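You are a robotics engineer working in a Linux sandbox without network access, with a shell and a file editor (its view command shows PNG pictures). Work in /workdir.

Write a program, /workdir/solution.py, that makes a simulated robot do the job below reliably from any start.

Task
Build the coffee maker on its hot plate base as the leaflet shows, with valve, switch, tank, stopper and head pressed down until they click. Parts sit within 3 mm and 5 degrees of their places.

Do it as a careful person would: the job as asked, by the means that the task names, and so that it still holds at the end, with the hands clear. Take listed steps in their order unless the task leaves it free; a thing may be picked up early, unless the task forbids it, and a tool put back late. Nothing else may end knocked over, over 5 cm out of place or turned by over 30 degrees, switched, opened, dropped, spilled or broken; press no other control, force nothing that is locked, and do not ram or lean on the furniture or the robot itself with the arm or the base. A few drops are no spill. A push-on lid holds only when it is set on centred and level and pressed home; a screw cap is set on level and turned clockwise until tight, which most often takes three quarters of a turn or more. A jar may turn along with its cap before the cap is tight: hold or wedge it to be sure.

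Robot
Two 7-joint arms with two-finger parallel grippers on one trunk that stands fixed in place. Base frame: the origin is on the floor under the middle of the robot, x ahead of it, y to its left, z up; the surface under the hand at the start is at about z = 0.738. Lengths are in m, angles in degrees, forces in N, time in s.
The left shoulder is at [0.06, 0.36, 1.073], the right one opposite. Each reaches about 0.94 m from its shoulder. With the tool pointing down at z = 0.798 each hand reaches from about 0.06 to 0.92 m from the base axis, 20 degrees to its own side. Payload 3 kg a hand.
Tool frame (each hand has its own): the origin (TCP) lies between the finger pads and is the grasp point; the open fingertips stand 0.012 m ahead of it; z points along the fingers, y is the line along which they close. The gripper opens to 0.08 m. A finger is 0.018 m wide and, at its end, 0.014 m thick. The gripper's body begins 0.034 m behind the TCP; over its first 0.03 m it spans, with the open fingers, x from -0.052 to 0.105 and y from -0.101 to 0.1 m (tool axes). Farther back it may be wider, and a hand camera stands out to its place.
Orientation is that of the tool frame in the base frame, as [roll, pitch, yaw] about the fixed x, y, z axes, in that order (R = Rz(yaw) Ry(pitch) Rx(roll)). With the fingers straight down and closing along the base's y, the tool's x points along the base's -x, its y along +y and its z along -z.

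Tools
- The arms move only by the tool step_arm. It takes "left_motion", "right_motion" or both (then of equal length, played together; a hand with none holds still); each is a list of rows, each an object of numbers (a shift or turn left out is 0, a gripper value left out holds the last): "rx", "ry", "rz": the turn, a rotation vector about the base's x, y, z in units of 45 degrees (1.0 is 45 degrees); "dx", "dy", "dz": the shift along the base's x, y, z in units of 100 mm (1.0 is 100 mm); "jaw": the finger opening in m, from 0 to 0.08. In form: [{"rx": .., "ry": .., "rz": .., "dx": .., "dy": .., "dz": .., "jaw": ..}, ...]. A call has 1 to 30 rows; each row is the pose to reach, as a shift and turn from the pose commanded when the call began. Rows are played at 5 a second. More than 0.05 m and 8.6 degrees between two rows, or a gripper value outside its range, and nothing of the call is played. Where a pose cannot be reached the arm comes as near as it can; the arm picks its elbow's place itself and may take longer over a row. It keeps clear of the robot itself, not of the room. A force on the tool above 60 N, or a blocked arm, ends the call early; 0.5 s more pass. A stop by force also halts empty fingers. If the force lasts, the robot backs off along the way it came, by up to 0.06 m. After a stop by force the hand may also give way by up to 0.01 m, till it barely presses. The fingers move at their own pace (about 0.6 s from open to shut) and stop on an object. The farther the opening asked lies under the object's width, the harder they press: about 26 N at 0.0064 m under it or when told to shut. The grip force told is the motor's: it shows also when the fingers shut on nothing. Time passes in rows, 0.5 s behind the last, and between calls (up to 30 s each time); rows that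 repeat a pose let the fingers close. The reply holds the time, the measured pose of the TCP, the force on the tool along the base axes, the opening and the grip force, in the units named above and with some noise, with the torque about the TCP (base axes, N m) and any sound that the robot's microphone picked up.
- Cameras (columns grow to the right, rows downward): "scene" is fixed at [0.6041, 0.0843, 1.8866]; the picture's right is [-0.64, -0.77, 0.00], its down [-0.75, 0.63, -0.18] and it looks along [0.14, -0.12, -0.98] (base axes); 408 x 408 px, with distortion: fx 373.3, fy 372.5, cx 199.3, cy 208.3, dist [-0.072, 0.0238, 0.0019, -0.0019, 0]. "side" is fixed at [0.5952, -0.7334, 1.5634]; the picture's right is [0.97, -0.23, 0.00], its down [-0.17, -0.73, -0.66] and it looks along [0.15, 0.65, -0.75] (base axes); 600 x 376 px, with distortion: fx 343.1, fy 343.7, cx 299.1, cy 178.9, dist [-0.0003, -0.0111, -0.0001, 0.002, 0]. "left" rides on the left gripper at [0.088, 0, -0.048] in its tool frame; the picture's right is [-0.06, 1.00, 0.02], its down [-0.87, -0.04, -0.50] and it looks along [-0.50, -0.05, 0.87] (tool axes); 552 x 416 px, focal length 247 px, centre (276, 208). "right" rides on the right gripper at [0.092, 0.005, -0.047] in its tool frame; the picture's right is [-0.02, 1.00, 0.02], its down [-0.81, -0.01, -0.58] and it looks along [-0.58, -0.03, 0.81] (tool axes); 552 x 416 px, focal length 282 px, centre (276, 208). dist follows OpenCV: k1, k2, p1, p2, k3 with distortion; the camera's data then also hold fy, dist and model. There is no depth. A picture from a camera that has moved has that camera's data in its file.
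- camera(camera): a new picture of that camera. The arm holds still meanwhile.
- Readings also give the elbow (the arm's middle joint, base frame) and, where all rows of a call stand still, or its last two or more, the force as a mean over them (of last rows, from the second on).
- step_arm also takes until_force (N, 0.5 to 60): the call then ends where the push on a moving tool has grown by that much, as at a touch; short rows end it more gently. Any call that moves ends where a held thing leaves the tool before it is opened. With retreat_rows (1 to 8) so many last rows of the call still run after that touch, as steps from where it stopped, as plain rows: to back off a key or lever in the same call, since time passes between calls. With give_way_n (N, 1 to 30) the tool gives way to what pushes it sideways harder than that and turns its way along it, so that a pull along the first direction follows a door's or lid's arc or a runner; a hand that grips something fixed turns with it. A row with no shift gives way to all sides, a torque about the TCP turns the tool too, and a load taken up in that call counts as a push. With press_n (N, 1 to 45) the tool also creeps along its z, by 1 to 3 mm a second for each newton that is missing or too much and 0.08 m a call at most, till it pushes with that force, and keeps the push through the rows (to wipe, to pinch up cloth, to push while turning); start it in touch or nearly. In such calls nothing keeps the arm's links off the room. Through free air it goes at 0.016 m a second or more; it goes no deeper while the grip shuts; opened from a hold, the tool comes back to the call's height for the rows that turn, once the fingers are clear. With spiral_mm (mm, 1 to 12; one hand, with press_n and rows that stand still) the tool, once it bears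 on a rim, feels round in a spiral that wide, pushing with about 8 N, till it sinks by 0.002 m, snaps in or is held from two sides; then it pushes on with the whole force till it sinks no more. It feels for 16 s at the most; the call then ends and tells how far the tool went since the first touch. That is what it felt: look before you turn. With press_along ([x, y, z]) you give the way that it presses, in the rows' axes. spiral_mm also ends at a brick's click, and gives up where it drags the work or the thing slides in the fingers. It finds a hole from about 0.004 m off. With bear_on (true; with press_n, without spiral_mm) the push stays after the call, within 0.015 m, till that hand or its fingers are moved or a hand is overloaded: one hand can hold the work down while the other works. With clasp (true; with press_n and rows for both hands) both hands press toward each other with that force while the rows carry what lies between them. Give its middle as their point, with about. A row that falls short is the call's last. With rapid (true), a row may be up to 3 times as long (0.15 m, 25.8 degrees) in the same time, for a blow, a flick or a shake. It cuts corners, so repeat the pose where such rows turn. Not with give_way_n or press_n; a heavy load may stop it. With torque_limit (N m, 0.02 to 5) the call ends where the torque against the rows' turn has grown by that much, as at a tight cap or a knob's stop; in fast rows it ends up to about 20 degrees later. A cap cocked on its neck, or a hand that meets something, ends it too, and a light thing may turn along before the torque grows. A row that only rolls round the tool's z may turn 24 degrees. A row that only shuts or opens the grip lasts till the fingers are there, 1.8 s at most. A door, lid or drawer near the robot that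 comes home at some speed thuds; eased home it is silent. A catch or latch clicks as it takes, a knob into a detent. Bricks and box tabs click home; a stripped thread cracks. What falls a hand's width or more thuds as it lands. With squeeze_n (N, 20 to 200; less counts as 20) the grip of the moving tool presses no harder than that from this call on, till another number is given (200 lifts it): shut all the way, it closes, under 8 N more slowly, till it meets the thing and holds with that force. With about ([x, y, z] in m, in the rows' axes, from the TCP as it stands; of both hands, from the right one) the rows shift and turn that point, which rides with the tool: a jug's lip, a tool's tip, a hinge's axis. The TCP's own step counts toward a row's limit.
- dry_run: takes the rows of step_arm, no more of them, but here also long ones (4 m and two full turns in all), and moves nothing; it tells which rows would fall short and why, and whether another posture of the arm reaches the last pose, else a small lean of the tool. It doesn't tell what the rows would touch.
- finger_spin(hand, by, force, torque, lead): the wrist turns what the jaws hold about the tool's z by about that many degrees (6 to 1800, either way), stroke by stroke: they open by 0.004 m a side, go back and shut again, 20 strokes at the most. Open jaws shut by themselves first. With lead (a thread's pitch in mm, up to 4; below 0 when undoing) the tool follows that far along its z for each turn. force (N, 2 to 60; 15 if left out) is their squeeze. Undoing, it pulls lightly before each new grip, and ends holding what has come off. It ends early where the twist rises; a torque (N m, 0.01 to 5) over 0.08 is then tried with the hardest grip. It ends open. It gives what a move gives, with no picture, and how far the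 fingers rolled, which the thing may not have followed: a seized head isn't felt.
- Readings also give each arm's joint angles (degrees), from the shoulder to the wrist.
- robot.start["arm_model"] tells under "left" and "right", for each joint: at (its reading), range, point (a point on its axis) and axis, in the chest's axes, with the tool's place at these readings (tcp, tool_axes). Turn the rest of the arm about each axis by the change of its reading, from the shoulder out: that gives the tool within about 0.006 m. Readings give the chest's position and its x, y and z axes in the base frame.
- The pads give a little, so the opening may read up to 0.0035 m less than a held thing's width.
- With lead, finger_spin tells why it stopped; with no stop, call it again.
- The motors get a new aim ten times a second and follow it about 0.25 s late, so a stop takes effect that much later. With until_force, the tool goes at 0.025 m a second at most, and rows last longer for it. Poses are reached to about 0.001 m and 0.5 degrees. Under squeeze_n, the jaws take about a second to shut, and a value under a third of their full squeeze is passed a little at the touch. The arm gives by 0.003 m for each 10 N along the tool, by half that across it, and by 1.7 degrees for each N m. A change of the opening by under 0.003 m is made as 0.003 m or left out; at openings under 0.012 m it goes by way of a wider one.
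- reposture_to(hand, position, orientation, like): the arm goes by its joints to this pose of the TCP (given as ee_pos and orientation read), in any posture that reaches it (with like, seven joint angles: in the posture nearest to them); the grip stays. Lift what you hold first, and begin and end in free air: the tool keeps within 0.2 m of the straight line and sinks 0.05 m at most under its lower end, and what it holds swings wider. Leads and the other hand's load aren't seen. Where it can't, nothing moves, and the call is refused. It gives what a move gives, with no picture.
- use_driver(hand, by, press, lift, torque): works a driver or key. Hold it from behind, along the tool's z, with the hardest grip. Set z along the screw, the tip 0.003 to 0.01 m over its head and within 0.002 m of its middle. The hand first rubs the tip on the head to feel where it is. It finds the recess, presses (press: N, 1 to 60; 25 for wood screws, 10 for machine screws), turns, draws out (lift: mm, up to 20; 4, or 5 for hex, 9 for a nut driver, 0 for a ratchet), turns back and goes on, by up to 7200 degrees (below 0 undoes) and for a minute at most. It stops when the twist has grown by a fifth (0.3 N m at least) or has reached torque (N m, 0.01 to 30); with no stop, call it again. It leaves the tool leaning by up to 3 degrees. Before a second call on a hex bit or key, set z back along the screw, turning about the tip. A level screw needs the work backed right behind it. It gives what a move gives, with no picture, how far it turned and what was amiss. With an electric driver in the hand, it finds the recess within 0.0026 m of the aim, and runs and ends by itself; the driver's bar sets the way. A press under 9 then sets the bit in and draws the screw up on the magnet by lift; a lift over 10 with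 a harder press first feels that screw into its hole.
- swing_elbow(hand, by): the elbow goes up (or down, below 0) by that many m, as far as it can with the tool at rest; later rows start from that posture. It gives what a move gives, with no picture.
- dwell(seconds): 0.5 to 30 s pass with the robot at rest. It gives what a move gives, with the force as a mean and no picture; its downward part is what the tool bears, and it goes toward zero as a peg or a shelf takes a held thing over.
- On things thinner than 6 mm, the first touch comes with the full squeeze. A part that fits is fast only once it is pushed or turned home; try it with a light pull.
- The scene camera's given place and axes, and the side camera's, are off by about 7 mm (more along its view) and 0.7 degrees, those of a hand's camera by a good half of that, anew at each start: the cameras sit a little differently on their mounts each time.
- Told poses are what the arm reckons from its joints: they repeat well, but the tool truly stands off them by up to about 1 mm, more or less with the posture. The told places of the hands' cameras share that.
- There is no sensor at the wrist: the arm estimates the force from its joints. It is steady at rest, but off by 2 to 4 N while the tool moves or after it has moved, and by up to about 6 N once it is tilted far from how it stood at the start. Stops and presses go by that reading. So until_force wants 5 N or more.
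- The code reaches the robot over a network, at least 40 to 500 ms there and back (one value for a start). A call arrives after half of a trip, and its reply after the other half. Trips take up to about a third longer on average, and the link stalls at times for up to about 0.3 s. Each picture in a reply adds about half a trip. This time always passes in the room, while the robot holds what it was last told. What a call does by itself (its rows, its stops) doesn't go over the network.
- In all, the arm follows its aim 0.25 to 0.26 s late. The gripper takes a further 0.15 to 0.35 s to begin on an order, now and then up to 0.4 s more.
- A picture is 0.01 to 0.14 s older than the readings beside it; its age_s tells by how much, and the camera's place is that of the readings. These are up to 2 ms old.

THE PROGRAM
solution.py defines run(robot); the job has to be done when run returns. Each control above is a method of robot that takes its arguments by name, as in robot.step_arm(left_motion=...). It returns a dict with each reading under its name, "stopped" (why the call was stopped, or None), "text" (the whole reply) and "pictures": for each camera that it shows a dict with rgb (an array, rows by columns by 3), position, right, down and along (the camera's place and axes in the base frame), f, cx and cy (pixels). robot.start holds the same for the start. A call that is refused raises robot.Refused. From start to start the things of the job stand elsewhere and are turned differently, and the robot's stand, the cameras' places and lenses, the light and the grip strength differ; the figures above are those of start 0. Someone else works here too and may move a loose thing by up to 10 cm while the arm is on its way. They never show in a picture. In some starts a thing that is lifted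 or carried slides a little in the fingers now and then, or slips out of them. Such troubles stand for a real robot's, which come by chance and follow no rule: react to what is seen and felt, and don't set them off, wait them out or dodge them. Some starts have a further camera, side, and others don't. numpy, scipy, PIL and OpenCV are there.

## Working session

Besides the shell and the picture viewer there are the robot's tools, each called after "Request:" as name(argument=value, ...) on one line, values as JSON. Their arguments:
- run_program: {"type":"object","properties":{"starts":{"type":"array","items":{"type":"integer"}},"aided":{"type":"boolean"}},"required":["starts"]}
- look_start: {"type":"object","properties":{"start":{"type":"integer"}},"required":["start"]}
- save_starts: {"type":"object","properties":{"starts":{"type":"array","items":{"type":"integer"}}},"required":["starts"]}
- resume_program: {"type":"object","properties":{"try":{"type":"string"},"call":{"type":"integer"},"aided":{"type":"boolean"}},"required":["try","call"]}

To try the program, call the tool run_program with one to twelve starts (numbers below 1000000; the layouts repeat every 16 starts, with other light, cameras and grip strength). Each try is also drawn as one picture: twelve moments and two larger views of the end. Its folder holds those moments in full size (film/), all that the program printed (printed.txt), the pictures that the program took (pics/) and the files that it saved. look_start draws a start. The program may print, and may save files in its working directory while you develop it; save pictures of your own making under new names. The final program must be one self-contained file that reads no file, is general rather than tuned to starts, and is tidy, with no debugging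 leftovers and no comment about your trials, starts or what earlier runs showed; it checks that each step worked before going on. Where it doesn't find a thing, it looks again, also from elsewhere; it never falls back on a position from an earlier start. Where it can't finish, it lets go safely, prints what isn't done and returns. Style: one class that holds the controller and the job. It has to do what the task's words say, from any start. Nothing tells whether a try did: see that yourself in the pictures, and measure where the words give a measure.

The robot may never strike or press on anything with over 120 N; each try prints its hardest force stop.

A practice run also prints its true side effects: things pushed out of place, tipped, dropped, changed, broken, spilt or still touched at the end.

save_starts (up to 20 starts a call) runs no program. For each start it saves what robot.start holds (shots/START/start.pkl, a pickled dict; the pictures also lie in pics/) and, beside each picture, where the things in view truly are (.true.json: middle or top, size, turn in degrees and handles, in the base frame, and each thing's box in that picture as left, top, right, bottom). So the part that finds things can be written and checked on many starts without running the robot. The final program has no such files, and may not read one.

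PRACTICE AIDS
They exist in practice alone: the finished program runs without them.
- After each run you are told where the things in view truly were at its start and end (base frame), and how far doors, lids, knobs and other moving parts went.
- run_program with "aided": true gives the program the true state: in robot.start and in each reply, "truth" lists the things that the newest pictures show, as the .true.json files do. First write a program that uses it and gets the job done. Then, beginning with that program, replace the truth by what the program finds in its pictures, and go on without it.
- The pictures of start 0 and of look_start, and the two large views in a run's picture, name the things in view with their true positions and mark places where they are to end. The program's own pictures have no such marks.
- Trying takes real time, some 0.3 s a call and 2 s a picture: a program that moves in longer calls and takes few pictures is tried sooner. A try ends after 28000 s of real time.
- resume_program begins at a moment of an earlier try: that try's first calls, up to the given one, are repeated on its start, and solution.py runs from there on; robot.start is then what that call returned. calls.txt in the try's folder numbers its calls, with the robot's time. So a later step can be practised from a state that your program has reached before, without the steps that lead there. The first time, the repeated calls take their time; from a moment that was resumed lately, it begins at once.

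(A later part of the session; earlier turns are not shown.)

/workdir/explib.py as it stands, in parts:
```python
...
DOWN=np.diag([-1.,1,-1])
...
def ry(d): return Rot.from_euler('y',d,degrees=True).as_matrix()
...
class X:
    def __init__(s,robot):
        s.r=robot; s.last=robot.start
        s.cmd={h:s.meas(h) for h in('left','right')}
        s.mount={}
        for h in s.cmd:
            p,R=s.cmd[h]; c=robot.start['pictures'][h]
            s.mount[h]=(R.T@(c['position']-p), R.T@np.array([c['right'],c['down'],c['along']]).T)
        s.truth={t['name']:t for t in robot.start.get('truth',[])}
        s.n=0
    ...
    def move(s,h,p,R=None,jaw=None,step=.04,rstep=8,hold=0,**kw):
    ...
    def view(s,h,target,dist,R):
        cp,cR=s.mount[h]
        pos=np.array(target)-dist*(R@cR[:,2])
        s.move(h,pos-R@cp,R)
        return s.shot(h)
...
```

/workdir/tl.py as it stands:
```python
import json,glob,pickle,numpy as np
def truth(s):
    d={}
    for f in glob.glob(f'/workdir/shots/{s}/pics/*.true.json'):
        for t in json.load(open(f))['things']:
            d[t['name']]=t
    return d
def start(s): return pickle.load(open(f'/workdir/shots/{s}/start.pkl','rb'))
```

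```bash
cd /workdir; ls -R runs; cat runs/002*/calls.txt; cat > mont.py <<'E'
import sys,cv2,numpy as np
# mont.py out cols scale rot files...
out,cols,sc,rot=sys.argv[1],int(sys.argv[2]),float(sys.argv[3]),int(sys.argv[4])
ims=[]
for f in sys.argv[5:]:
    im=cv2.imread(f)
    if rot: im=im[::-1,::-1]
    im=cv2.resize(im,None,fx=sc,fy=sc,interpolation=cv2.INTER_CUBIC if sc>=1 else cv2.INTER_AREA)
    cv2.putText(im,'/'.join(f.split('/')[-3::2]),(3,14),0,.5,(0,255,255),1)
    ims.append(im)
H=max(i.shape[0] for i in ims);W=max(i.shape[1] for i in ims)
ims=[cv2.copyMakeBorder(i,0,H-i.shape[0],0,W-i.shape[1],0) for i in ims]
while len(ims)%cols: ims.append(ims[0]*0)
cv2.imwrite(out,np.vstack([np.hstack(ims[i:i+cols]) for i in range(0,len(ims),cols)]))
E
python3 mont.py pics/m.png 2 1.8 1 $(ls runs/002*/pics/*right.png | head -4)
```

```text
runs:
002_start10

runs/002_start10:
calls.txt
film
film.png
pics
printed.txt
solution.py

runs/002_start10/film:
00_0s.png
01_0s.png
02_6s.png
03_6s.png
04_6s.png
05_6s.png
06_13s.png
07_13s.png
08_13s.png
09_13s.png
10_16s.png
11_16s.png

runs/002_start10/pics:
000_left.json
000_left.png
000_right.json
000_right.png
000_scene.json
000_scene.png
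000_side.json
000_side.png
002_right.json
002_right.png
004_right.json
004_right.png
007_right.json
007_right.png
009_right.json
009_right.png
011_right.json
011_right.png
014_right.json
014_right.png
016_right.json
016_right.png
1 1.7 s step_arm
2 1.9 s camera
3 4.2 s step_arm
4 4.4 s camera
5 6.4 s step_arm
6 6.7 s camera
7 8.9 s step_arm
8 9.2 s camera
9 10.9 s step_arm
10 11.2 s camera
11 13.4 s step_arm
12 13.7 s camera
13 15.7 s step_arm
14 16.0 s camera
```

View /workdir/pics/m.png

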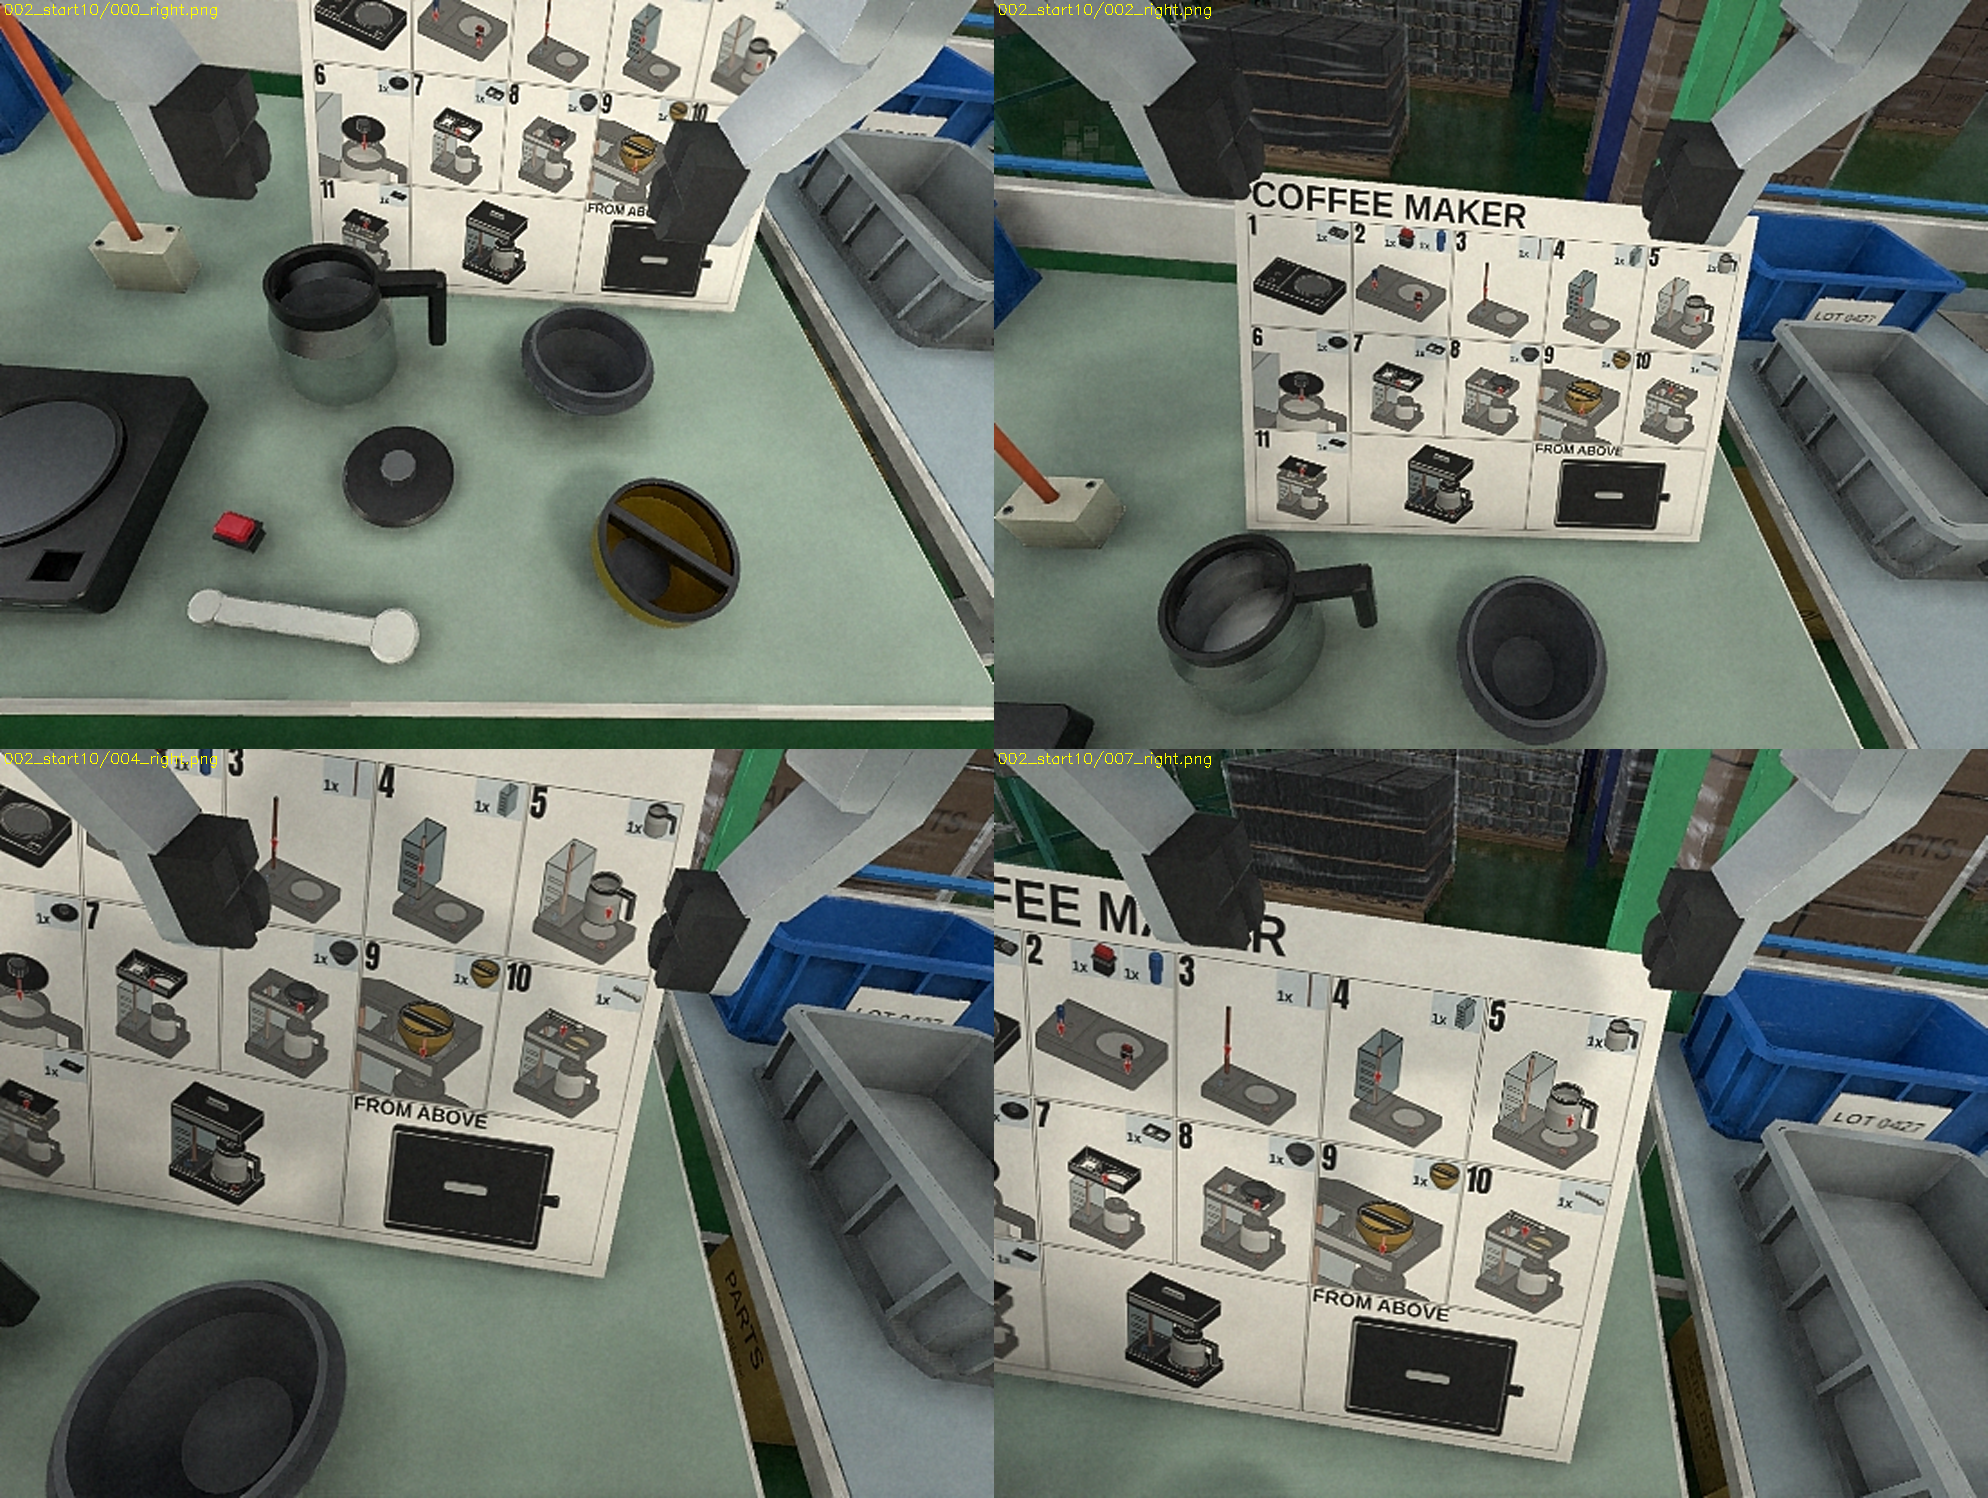

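```bash
cd /workdir; cat >> tl.py <<'E'
import cv2
class Cam:
    def __init__(s,d):
        if isinstance(d,str):
            f=d.replace('.png','');d=json.load(open(f+'.json'));d['rgb']=cv2.imread(f+'.png')[:,:,::-1].copy()
        s.d=d;s.rgb=d['rgb'];s.p=np.array(d['position'],float);s.R=np.array([d['right'],d['down'],d['along']],float)
        s.f=d['f'];s.c=np.array([d['cx'],d['cy']])
    def proj(s,P):
        q=(np.asarray(P,float)-s.p)@s.R.T
        return q[...,:2]/q[...,2:]*s.f+s.c
    def ray(s,uv):
        uv=(np.asarray(uv,float)-s.c)/s.f
        r=np.concatenate([uv,np.ones(uv.shape[:-1]+(1,))],-1)@s.R
        return r/np.linalg.norm(r,axis=-1,keepdims=True)
    def onz(s,uv,z):
        r=s.ray(uv);return s.p+r*((z-s.p[2])/r[...,2:])
def tri(obs):
    A=np.zeros((3,3));b=np.zeros(3)
    for c,uv in obs:
        r=c.ray(uv);M=np.eye(3)-np.outer(r,r);A+=M;b+=M@c.p
    return np.linalg.solve(A,b)
E
python3 -c "
from tl import *
c=[Cam('runs/002_start10/pics/%s_right.png'%n) for n in('000','002','004','007')]
def u(i,x,y): return c[i],(551-(x-994*(i%2))/1.8,415-(y-749*(i//2))/1.8)
print(tri([u(0,735,310),u(1,1699,541),u(2,603,1276),u(3,1570,1462)]))
print(tri([u(1,1744,253),u(2,686,805),u(3,1652,1010)]))
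print(tri([u(0,380,70),u(1,1351,333),u(2,80,899),u(3,1036,1099)]))
"
```

```text
[ 0.87122308 -0.50720893  0.74622134]
[ 1.00542687 -0.49785501  0.97294573]
[ 0.9626045 -0.1685739  0.8901065]
```

```bash
cd /workdir; cat explib.py > solution.py; cat >> solution.py <<'E'
def run(robot):
    x=X(robot)
    T={k:np.array(v['centre']) for k,v in x.truth.items()}
    def cell(col,row):
        y=-0.168+0.0415-col*0.083; s=(2.5-row)/3
        return np.array([0.871+.134*s-(y+.5)*.01,y,0.746+.227*s])
    x.view('right',cell(1,0),.25,ry(-28)@DOWN)
    for col,row in [(0.5,0),(2,0),(3.5,0),(3.9,1),(2.5,1),(0.7,1)]:
        x.view('right',cell(col,row),.135,ry(-28)@DOWN)
    for col,row in [(0.3,2),(1.7,2),(3.5,2)]:
        x.view('right',cell(col,row),.15,ry(-15)@DOWN)
    x.move('right',[.62,-.2,1.0],DOWN)
    for n,d in [('mesh filter',.17),('filter cone',.17),('steel jug',.19),('jug stopper',.2),('spray arm',.17),('rocker switch',.17)]:
        x.view('right',T[n],d,ry(10)@DOWN)
    x.view('right',T['hot plate base']+[0,-.06,.02],.15,ry(20)@DOWN)
    x.view('right',T['hot plate base']+[0,.05,.02],.16,ry(20)@DOWN)
    x.move('right',[.55,-.25,1.05],DOWN)
    x.view('left',T['inlet valve'],.16,ry(10)@DOWN)
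    x.move('left',[.55,.25,1.0],DOWN)
    x.view('left',T['water tank']+[0,0,.07],.16,ry(25)@DOWN)
    x.view('left',T['water tank']+[0,0,.03],.25,ry(-10)@DOWN)
    x.move('left',[.7,.45,1.0],DOWN)
    x.view('left',T['brew head'],.19,ry(20)@DOWN)
    x.view('left',T['brew head'],.19,ry(-10)@DOWN)
    x.view('left',T['top cover'],.18,ry(0)@DOWN)
    x.view('left',T['top cover'],.22,ry(-45)@DOWN)
E
```

```text
(no output)
```

Request:
run_program(starts=[10], aided=true)

```text
start 10: the program ran to its end; ended at 67 s after 54 calls; force stops 0; side effects: none; picture: runs/003_start10/film.png
truly, at the start (base frame, m): hot plate base middle [0.651, 0.054, 0.755], turned -90.0 degrees; riser tube middle [0.857, 0.046, 0.839], turned -89.0 degrees; steel jug middle [0.776, -0.159, 0.782], turned -79.0 degrees; filter cone middle [0.761, -0.333, 0.764], turned -75.0 degrees; mesh filter middle [0.619, -0.365, 0.762], turned -122.0 degrees; spray arm middle [0.578, -0.161, 0.743], turned -96.0 degrees; top cover middle [0.638, 0.444, 0.748], turned -92.0 degrees; inlet valve middle [0.599, 0.231, 0.755], turned -89.0 degrees; rocker switch middle [0.625, -0.11, 0.749], turned -105.0 degrees; water tank middle [0.746, 0.216, 0.813], turned -84.0 degrees; jug stopper middle [0.672, -0.2, 0.747], turned -72.0 degrees; brew head middle [0.806, 0.463, 0.759], turned -90.0 degrees; leaflet middle [0.96, -0.297, 0.865], turned -88.0 degrees
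truly, at the end (base frame, m): hot plate base middle [0.651, 0.054, 0.755], turned -90.0 degrees; riser tube middle [0.857, 0.046, 0.839], turned -89.0 degrees; steel jug middle [0.776, -0.159, 0.782], turned -79.0 degrees; filter cone middle [0.761, -0.333, 0.764], turned -75.0 degrees; mesh filter middle [0.619, -0.365, 0.762], turned -122.0 degrees; spray arm middle [0.578, -0.161, 0.743], turned -96.0 degrees; top cover middle [0.638, 0.444, 0.748], turned -92.0 degrees; inlet valve middle [0.599, 0.231, 0.755], turned -89.0 degrees; rocker switch middle [0.625, -0.11, 0.749], turned -105.0 degrees; water tank middle [0.746, 0.216, 0.813], turned -84.0 degrees; jug stopper middle [0.672, -0.2, 0.747], turned -72.0 degrees; brew head middle [0.806, 0.463, 0.759], turned -90.0 degrees
, [0.0, 0.0, 1.0]]
MOVE left [0.7597 0.4521 0.8621] {} []
time: 60.0
left_ee_pos: [0.7592, 0.4519, 0.8623]
left_orientation: [-180.0, 10.1, -179.7]
left_wrist_force: [-0.4, 0.7, 0.6]
left_wrist_torque: [-0.2, 0.03, 0.04]
left_width: 0.0801
left_finger_force: 0.0
left_joint angles: [-6.8, 37.7, -0.9, 98.8, 3.2, 33.5, -9.7]
left_elbow: [0.3161, 0.392, 1.2732]
right_ee_pos: [0.55, -0.2504, 1.0506]
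right_orientation: [-179.9, -0.4, -179.7]
right_wrist_force: [-1.0, 0.6, 0.6]
right_wrist_torque: [-0.04, -0.12, 0.08]
right_width: 0.0801
right_finger_force: 0.0
right_joint angles: [13.7, -6.2, -1.1, 128.9, -0.2, 57.7, 12.4]
right_elbow: [0.1071, -0.3502, 1.3959]
left joints allow a turn about the tool's z of: [230.0, -150.0]
chest position: [0.0001, -0.0001, 1.073]
chest axes: [[1.0, 0.0001, -0.0001], [-0.0001, 1.0, 0.0], [0.0001, 0.0, 1.0]]
MOVE left [0.6161 0.4334 0.8495] {} []
time: 62.2
left_ee_pos: [0.6154, 0.4333, 0.8498]
left_orientation: [179.9, 0.4, -179.6]
left_wrist_force: [-1.6, 1.3, 0.8]
left_wrist_torque: [-0.21, 0.01, 0.03]
left_width: 0.0801
left_finger_force: 0.0
left_joint angles: [-5.3, 21.9, -2.1, 125.5, 1.4, 32.2, -8.1]
left_elbow: [0.253, 0.3807, 1.335]
right_ee_pos: [0.55, -0.2502, 1.0506]
right_orientation: [-179.9, -0.4, -179.7]
right_wrist_force: [-1.2, 0.2, 0.7]
right_wrist_torque: [0.11, -0.21, 0.03]
right_width: 0.0801
right_finger_force: 0.1
right_joint angles: [13.7, -6.2, -1.1, 128.9, -0.2, 57.7, 12.4]
right_elbow: [0.1071, -0.3502, 1.3959]
left joints allow a turn about the tool's z of: [240.0, -160.0]
chest position: [-0.0, 0.0001, 1.073]
chest axes: [[1.0, 0.0001, 0.0], [-0.0001, 1.0, -0.0001], [0.0, 0.0001, 1.0]]
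MOVE left [0.5113 0.4322 0.8107] {} []
time: 66.5
left_ee_pos: [0.5112, 0.4316, 0.8111]
left_orientation: [-179.9, 45.1, -179.8]
left_wrist_force: [0.7, 2.3, -0.2]
left_wrist_torque: [-0.22, -0.07, -0.19]
left_width: 0.0801
left_finger_force: 0.1
left_joint angles: [69.3, 43.9, -65.1, 149.9, 151.2, 42.9, -121.5]
left_elbow: [0.216, 0.1581, 1.277]
right_ee_pos: [0.55, -0.2503, 1.0503]
right_orientation: [-179.9, -0.4, -179.7]
right_wrist_force: [-0.8, 0.1, 0.3]
right_wrist_torque: [0.03, -0.16, 0.13]
right_width: 0.0801
right_finger_force: 0.0
right_joint angles: [13.7, -6.2, -1.1, 129.0, -0.2, 57.6, 12.5]
right_elbow: [0.1071, -0.3502, 1.3959]
left joints allow a turn about the tool's z of: [130.0, -280.0]
chest position: [-0.0, -0.0, 1.073]
chest axes: [[1.0, 0.0001, -0.0001], [-0.0001, 1.0, 0.0], [0.0001, 0.0, 1.0]]
```

```bash
cd /workdir; ls runs/003*/pics/*.png | tr '\n' ' '; python3 mont.py pics/m.png 2 1.8 1 $(ls runs/003*/pics/*right.png | sed -n 3,6p); python3 mont.py pics/m2.png 2 1.8 1 $(ls runs/003*/pics/*right.png | sed -n '7,8p;10,11p')
```

```text
runs/003_start10/pics/000_left.png runs/003_start10/pics/000_right.png runs/003_start10/pics/000_scene.png runs/003_start10/pics/000_side.png runs/003_start10/pics/002_right.png runs/003_start10/pics/004_right.png runs/003_start10/pics/007_right.png runs/003_start10/pics/009_right.png runs/003_start10/pics/011_right.png runs/003_start10/pics/014_right.png runs/003_start10/pics/016_right.png runs/003_start10/pics/018_right.png runs/003_start10/pics/021_right.png runs/003_start10/pics/023_right.png runs/003_start10/pics/027_right.png runs/003_start10/pics/029_right.png runs/003_start10/pics/032_right.png runs/003_start10/pics/034_right.png runs/003_start10/pics/037_right.png runs/003_start10/pics/039_right.png runs/003_start10/pics/041_right.png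 runs/003_start10/pics/044_right.png runs/003_start10/pics/048_left.png runs/003_start10/pics/051_left.png runs/003_start10/pics/054_left.png runs/003_start10/pics/058_left.png runs/003_start10/pics/060_left.png runs/003_start10/pics/062_left.png runs/003_start10/pics/065_left.png 
```

View /workdir/pics/m.png

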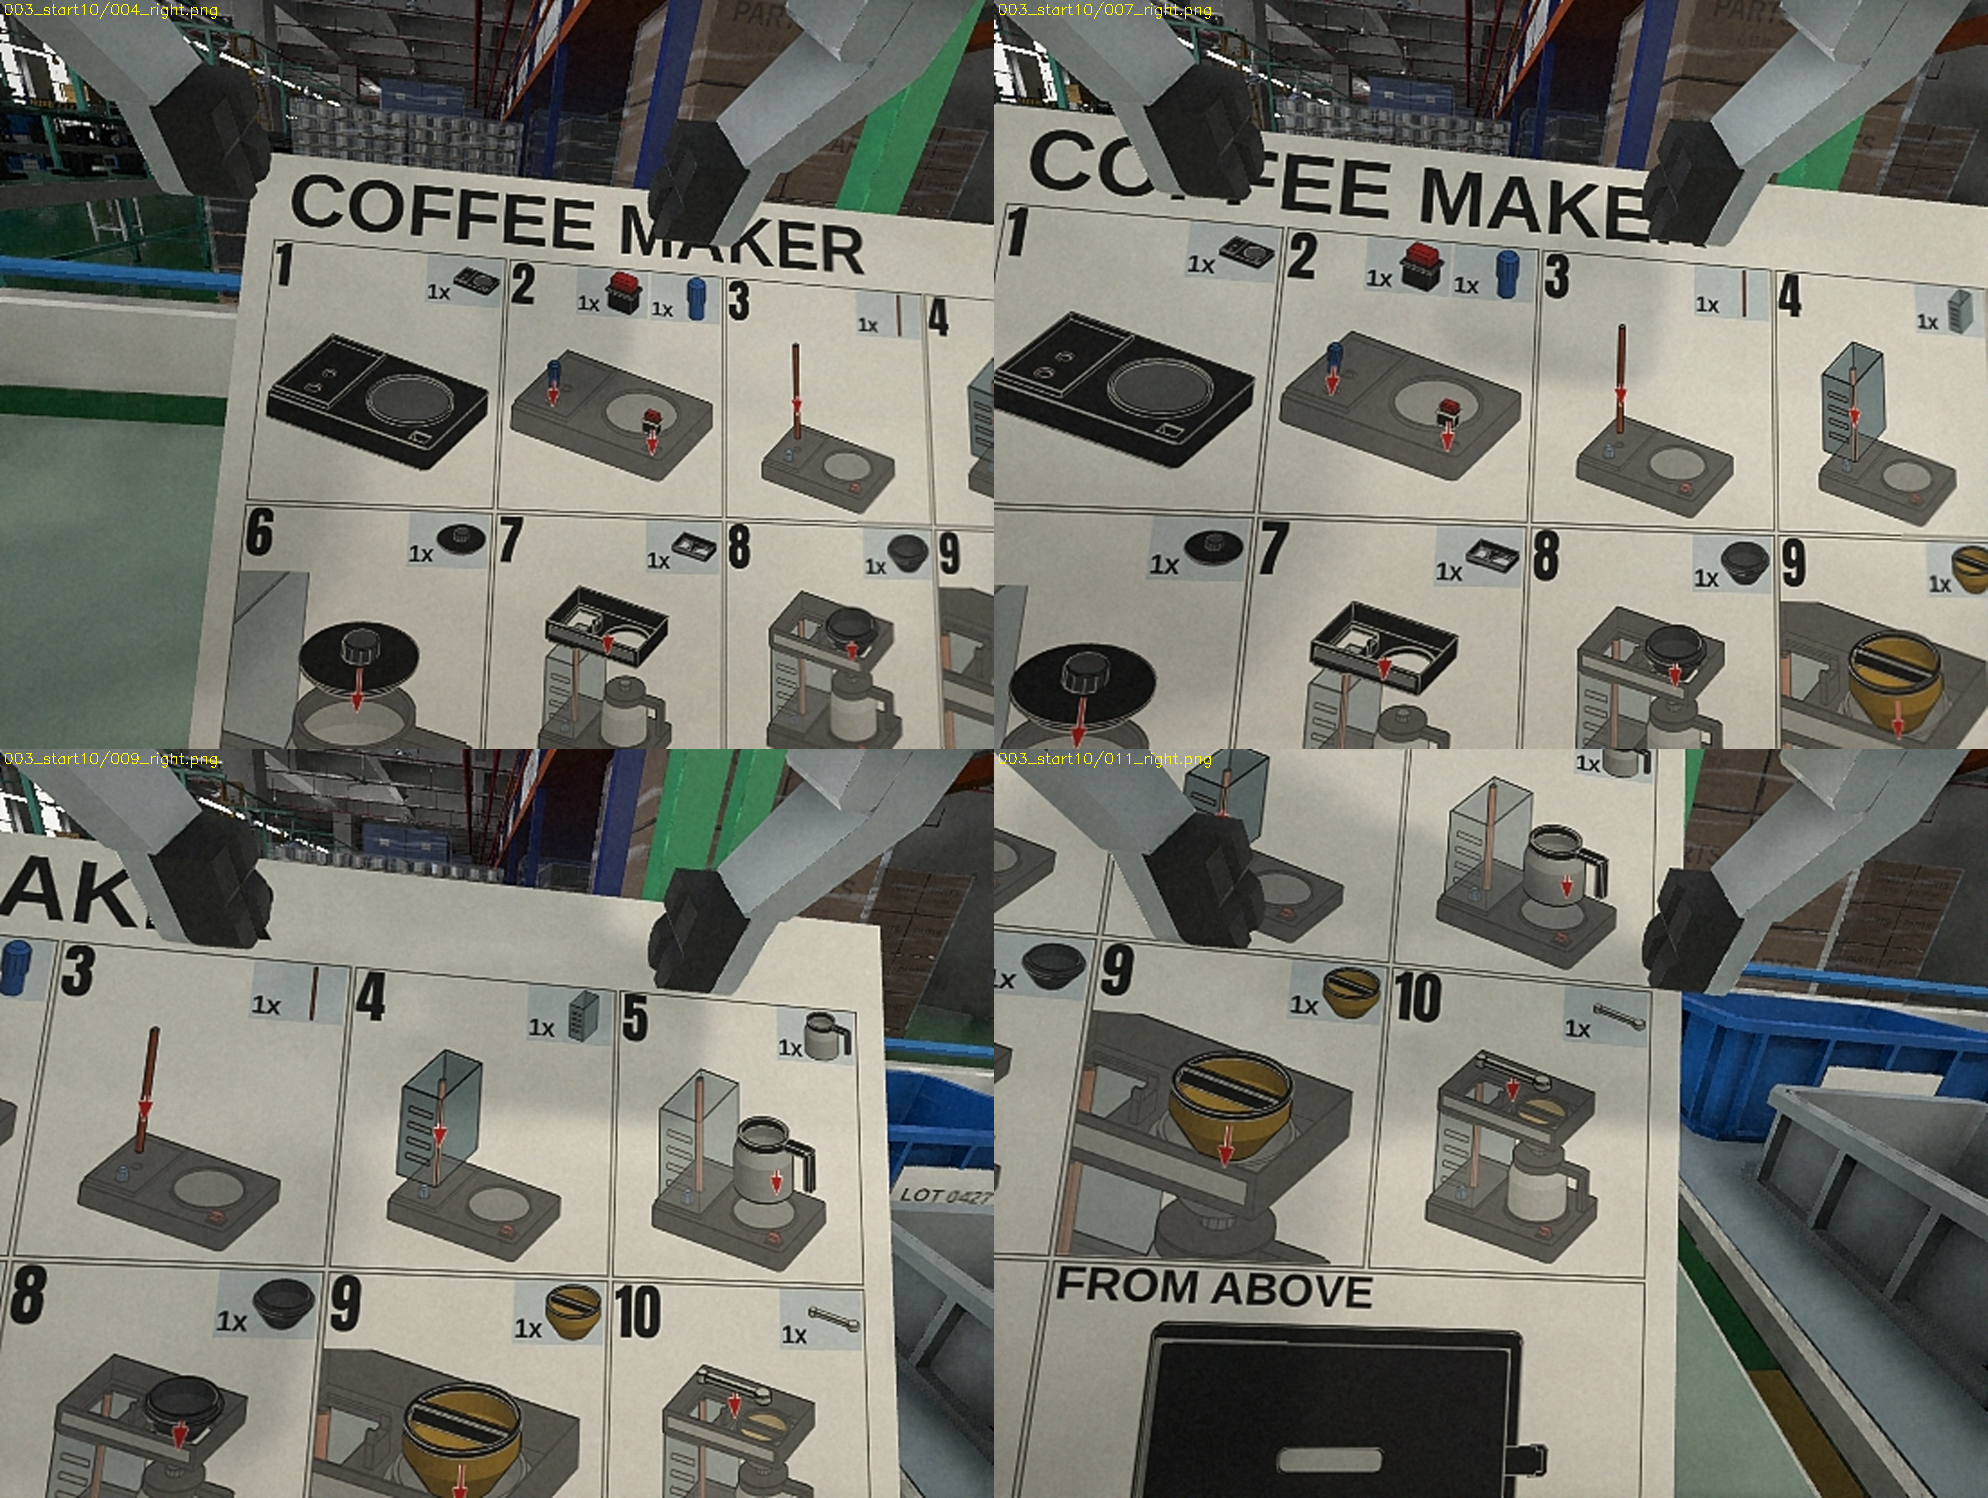

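View /workdir/pics/m2.png

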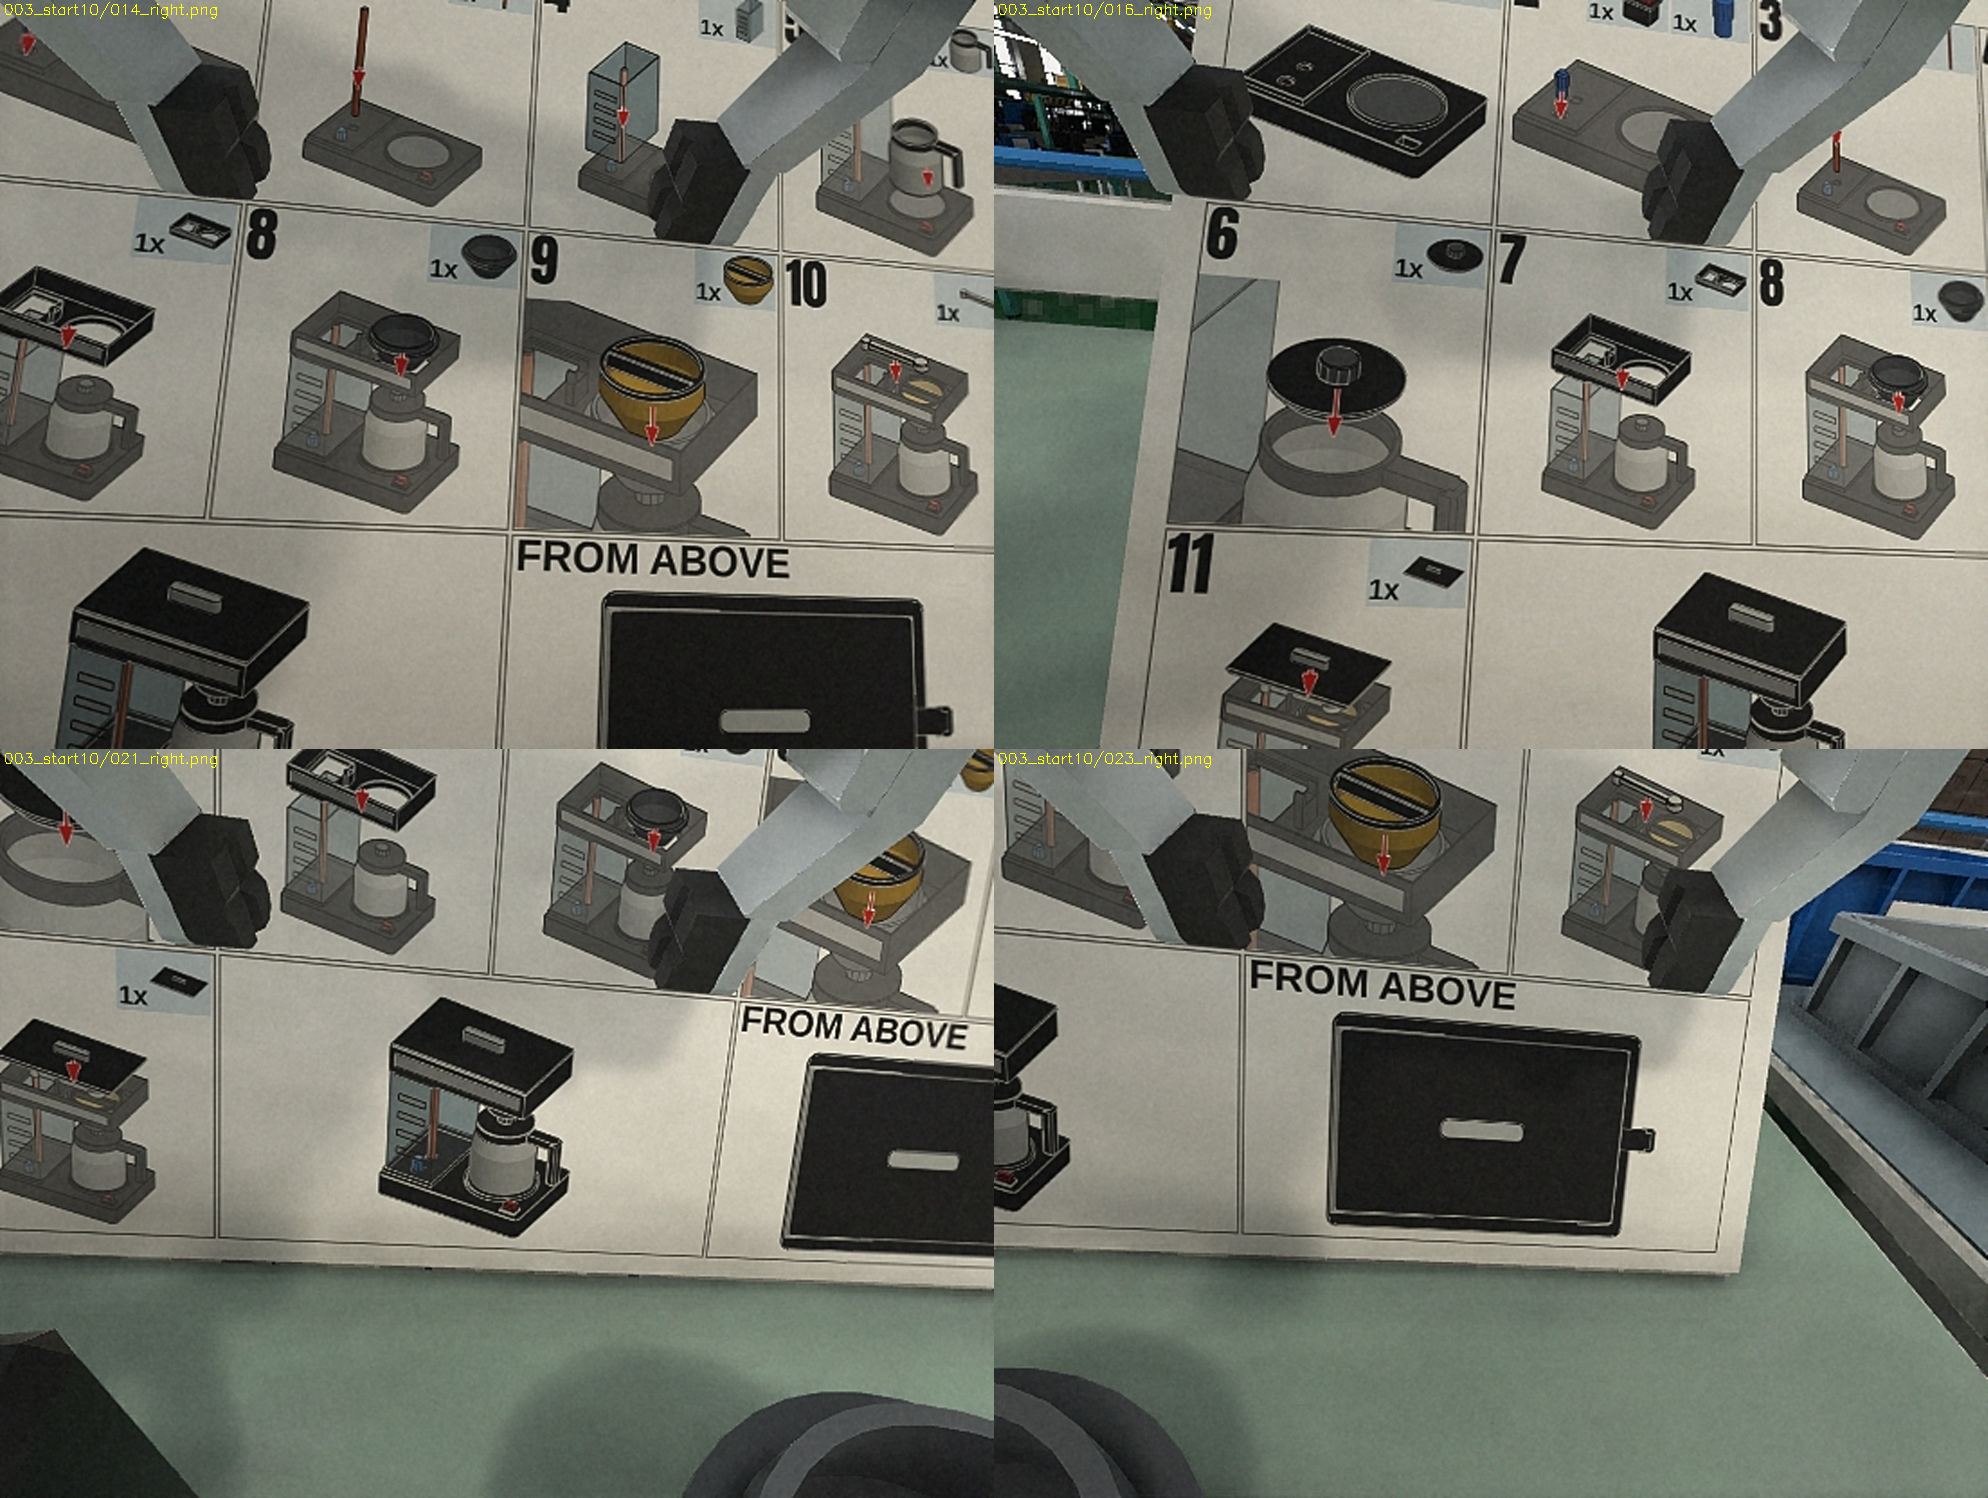

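```bash
cd /workdir; sed -i 's/^    if rot: im=im\[::-1,::-1\]/    if rot: im=im[::-1,::-1]\n    if rot==2: im=((im\/255.)**.6*255).astype(np.uint8)/' mont.py; python3 mont.py pics/m.png 2 1.8 2 $(ls runs/003*/pics/*right.png | sed -n 12,15p); python3 mont.py pics/m2.png 2 1.8 2 $(ls runs/003*/pics/*right.png | sed -n '16,19p'); python3 mont.py pics/m3.png 2 1.8 2 $(ls runs/003*/pics/*left.png | sed -n '2,5p');python3 mont.py pics/m4.png 2 1.8 2 $(ls runs/003*/pics/*left.png | sed -n '6p;8p')
```

```text
(no output)
```

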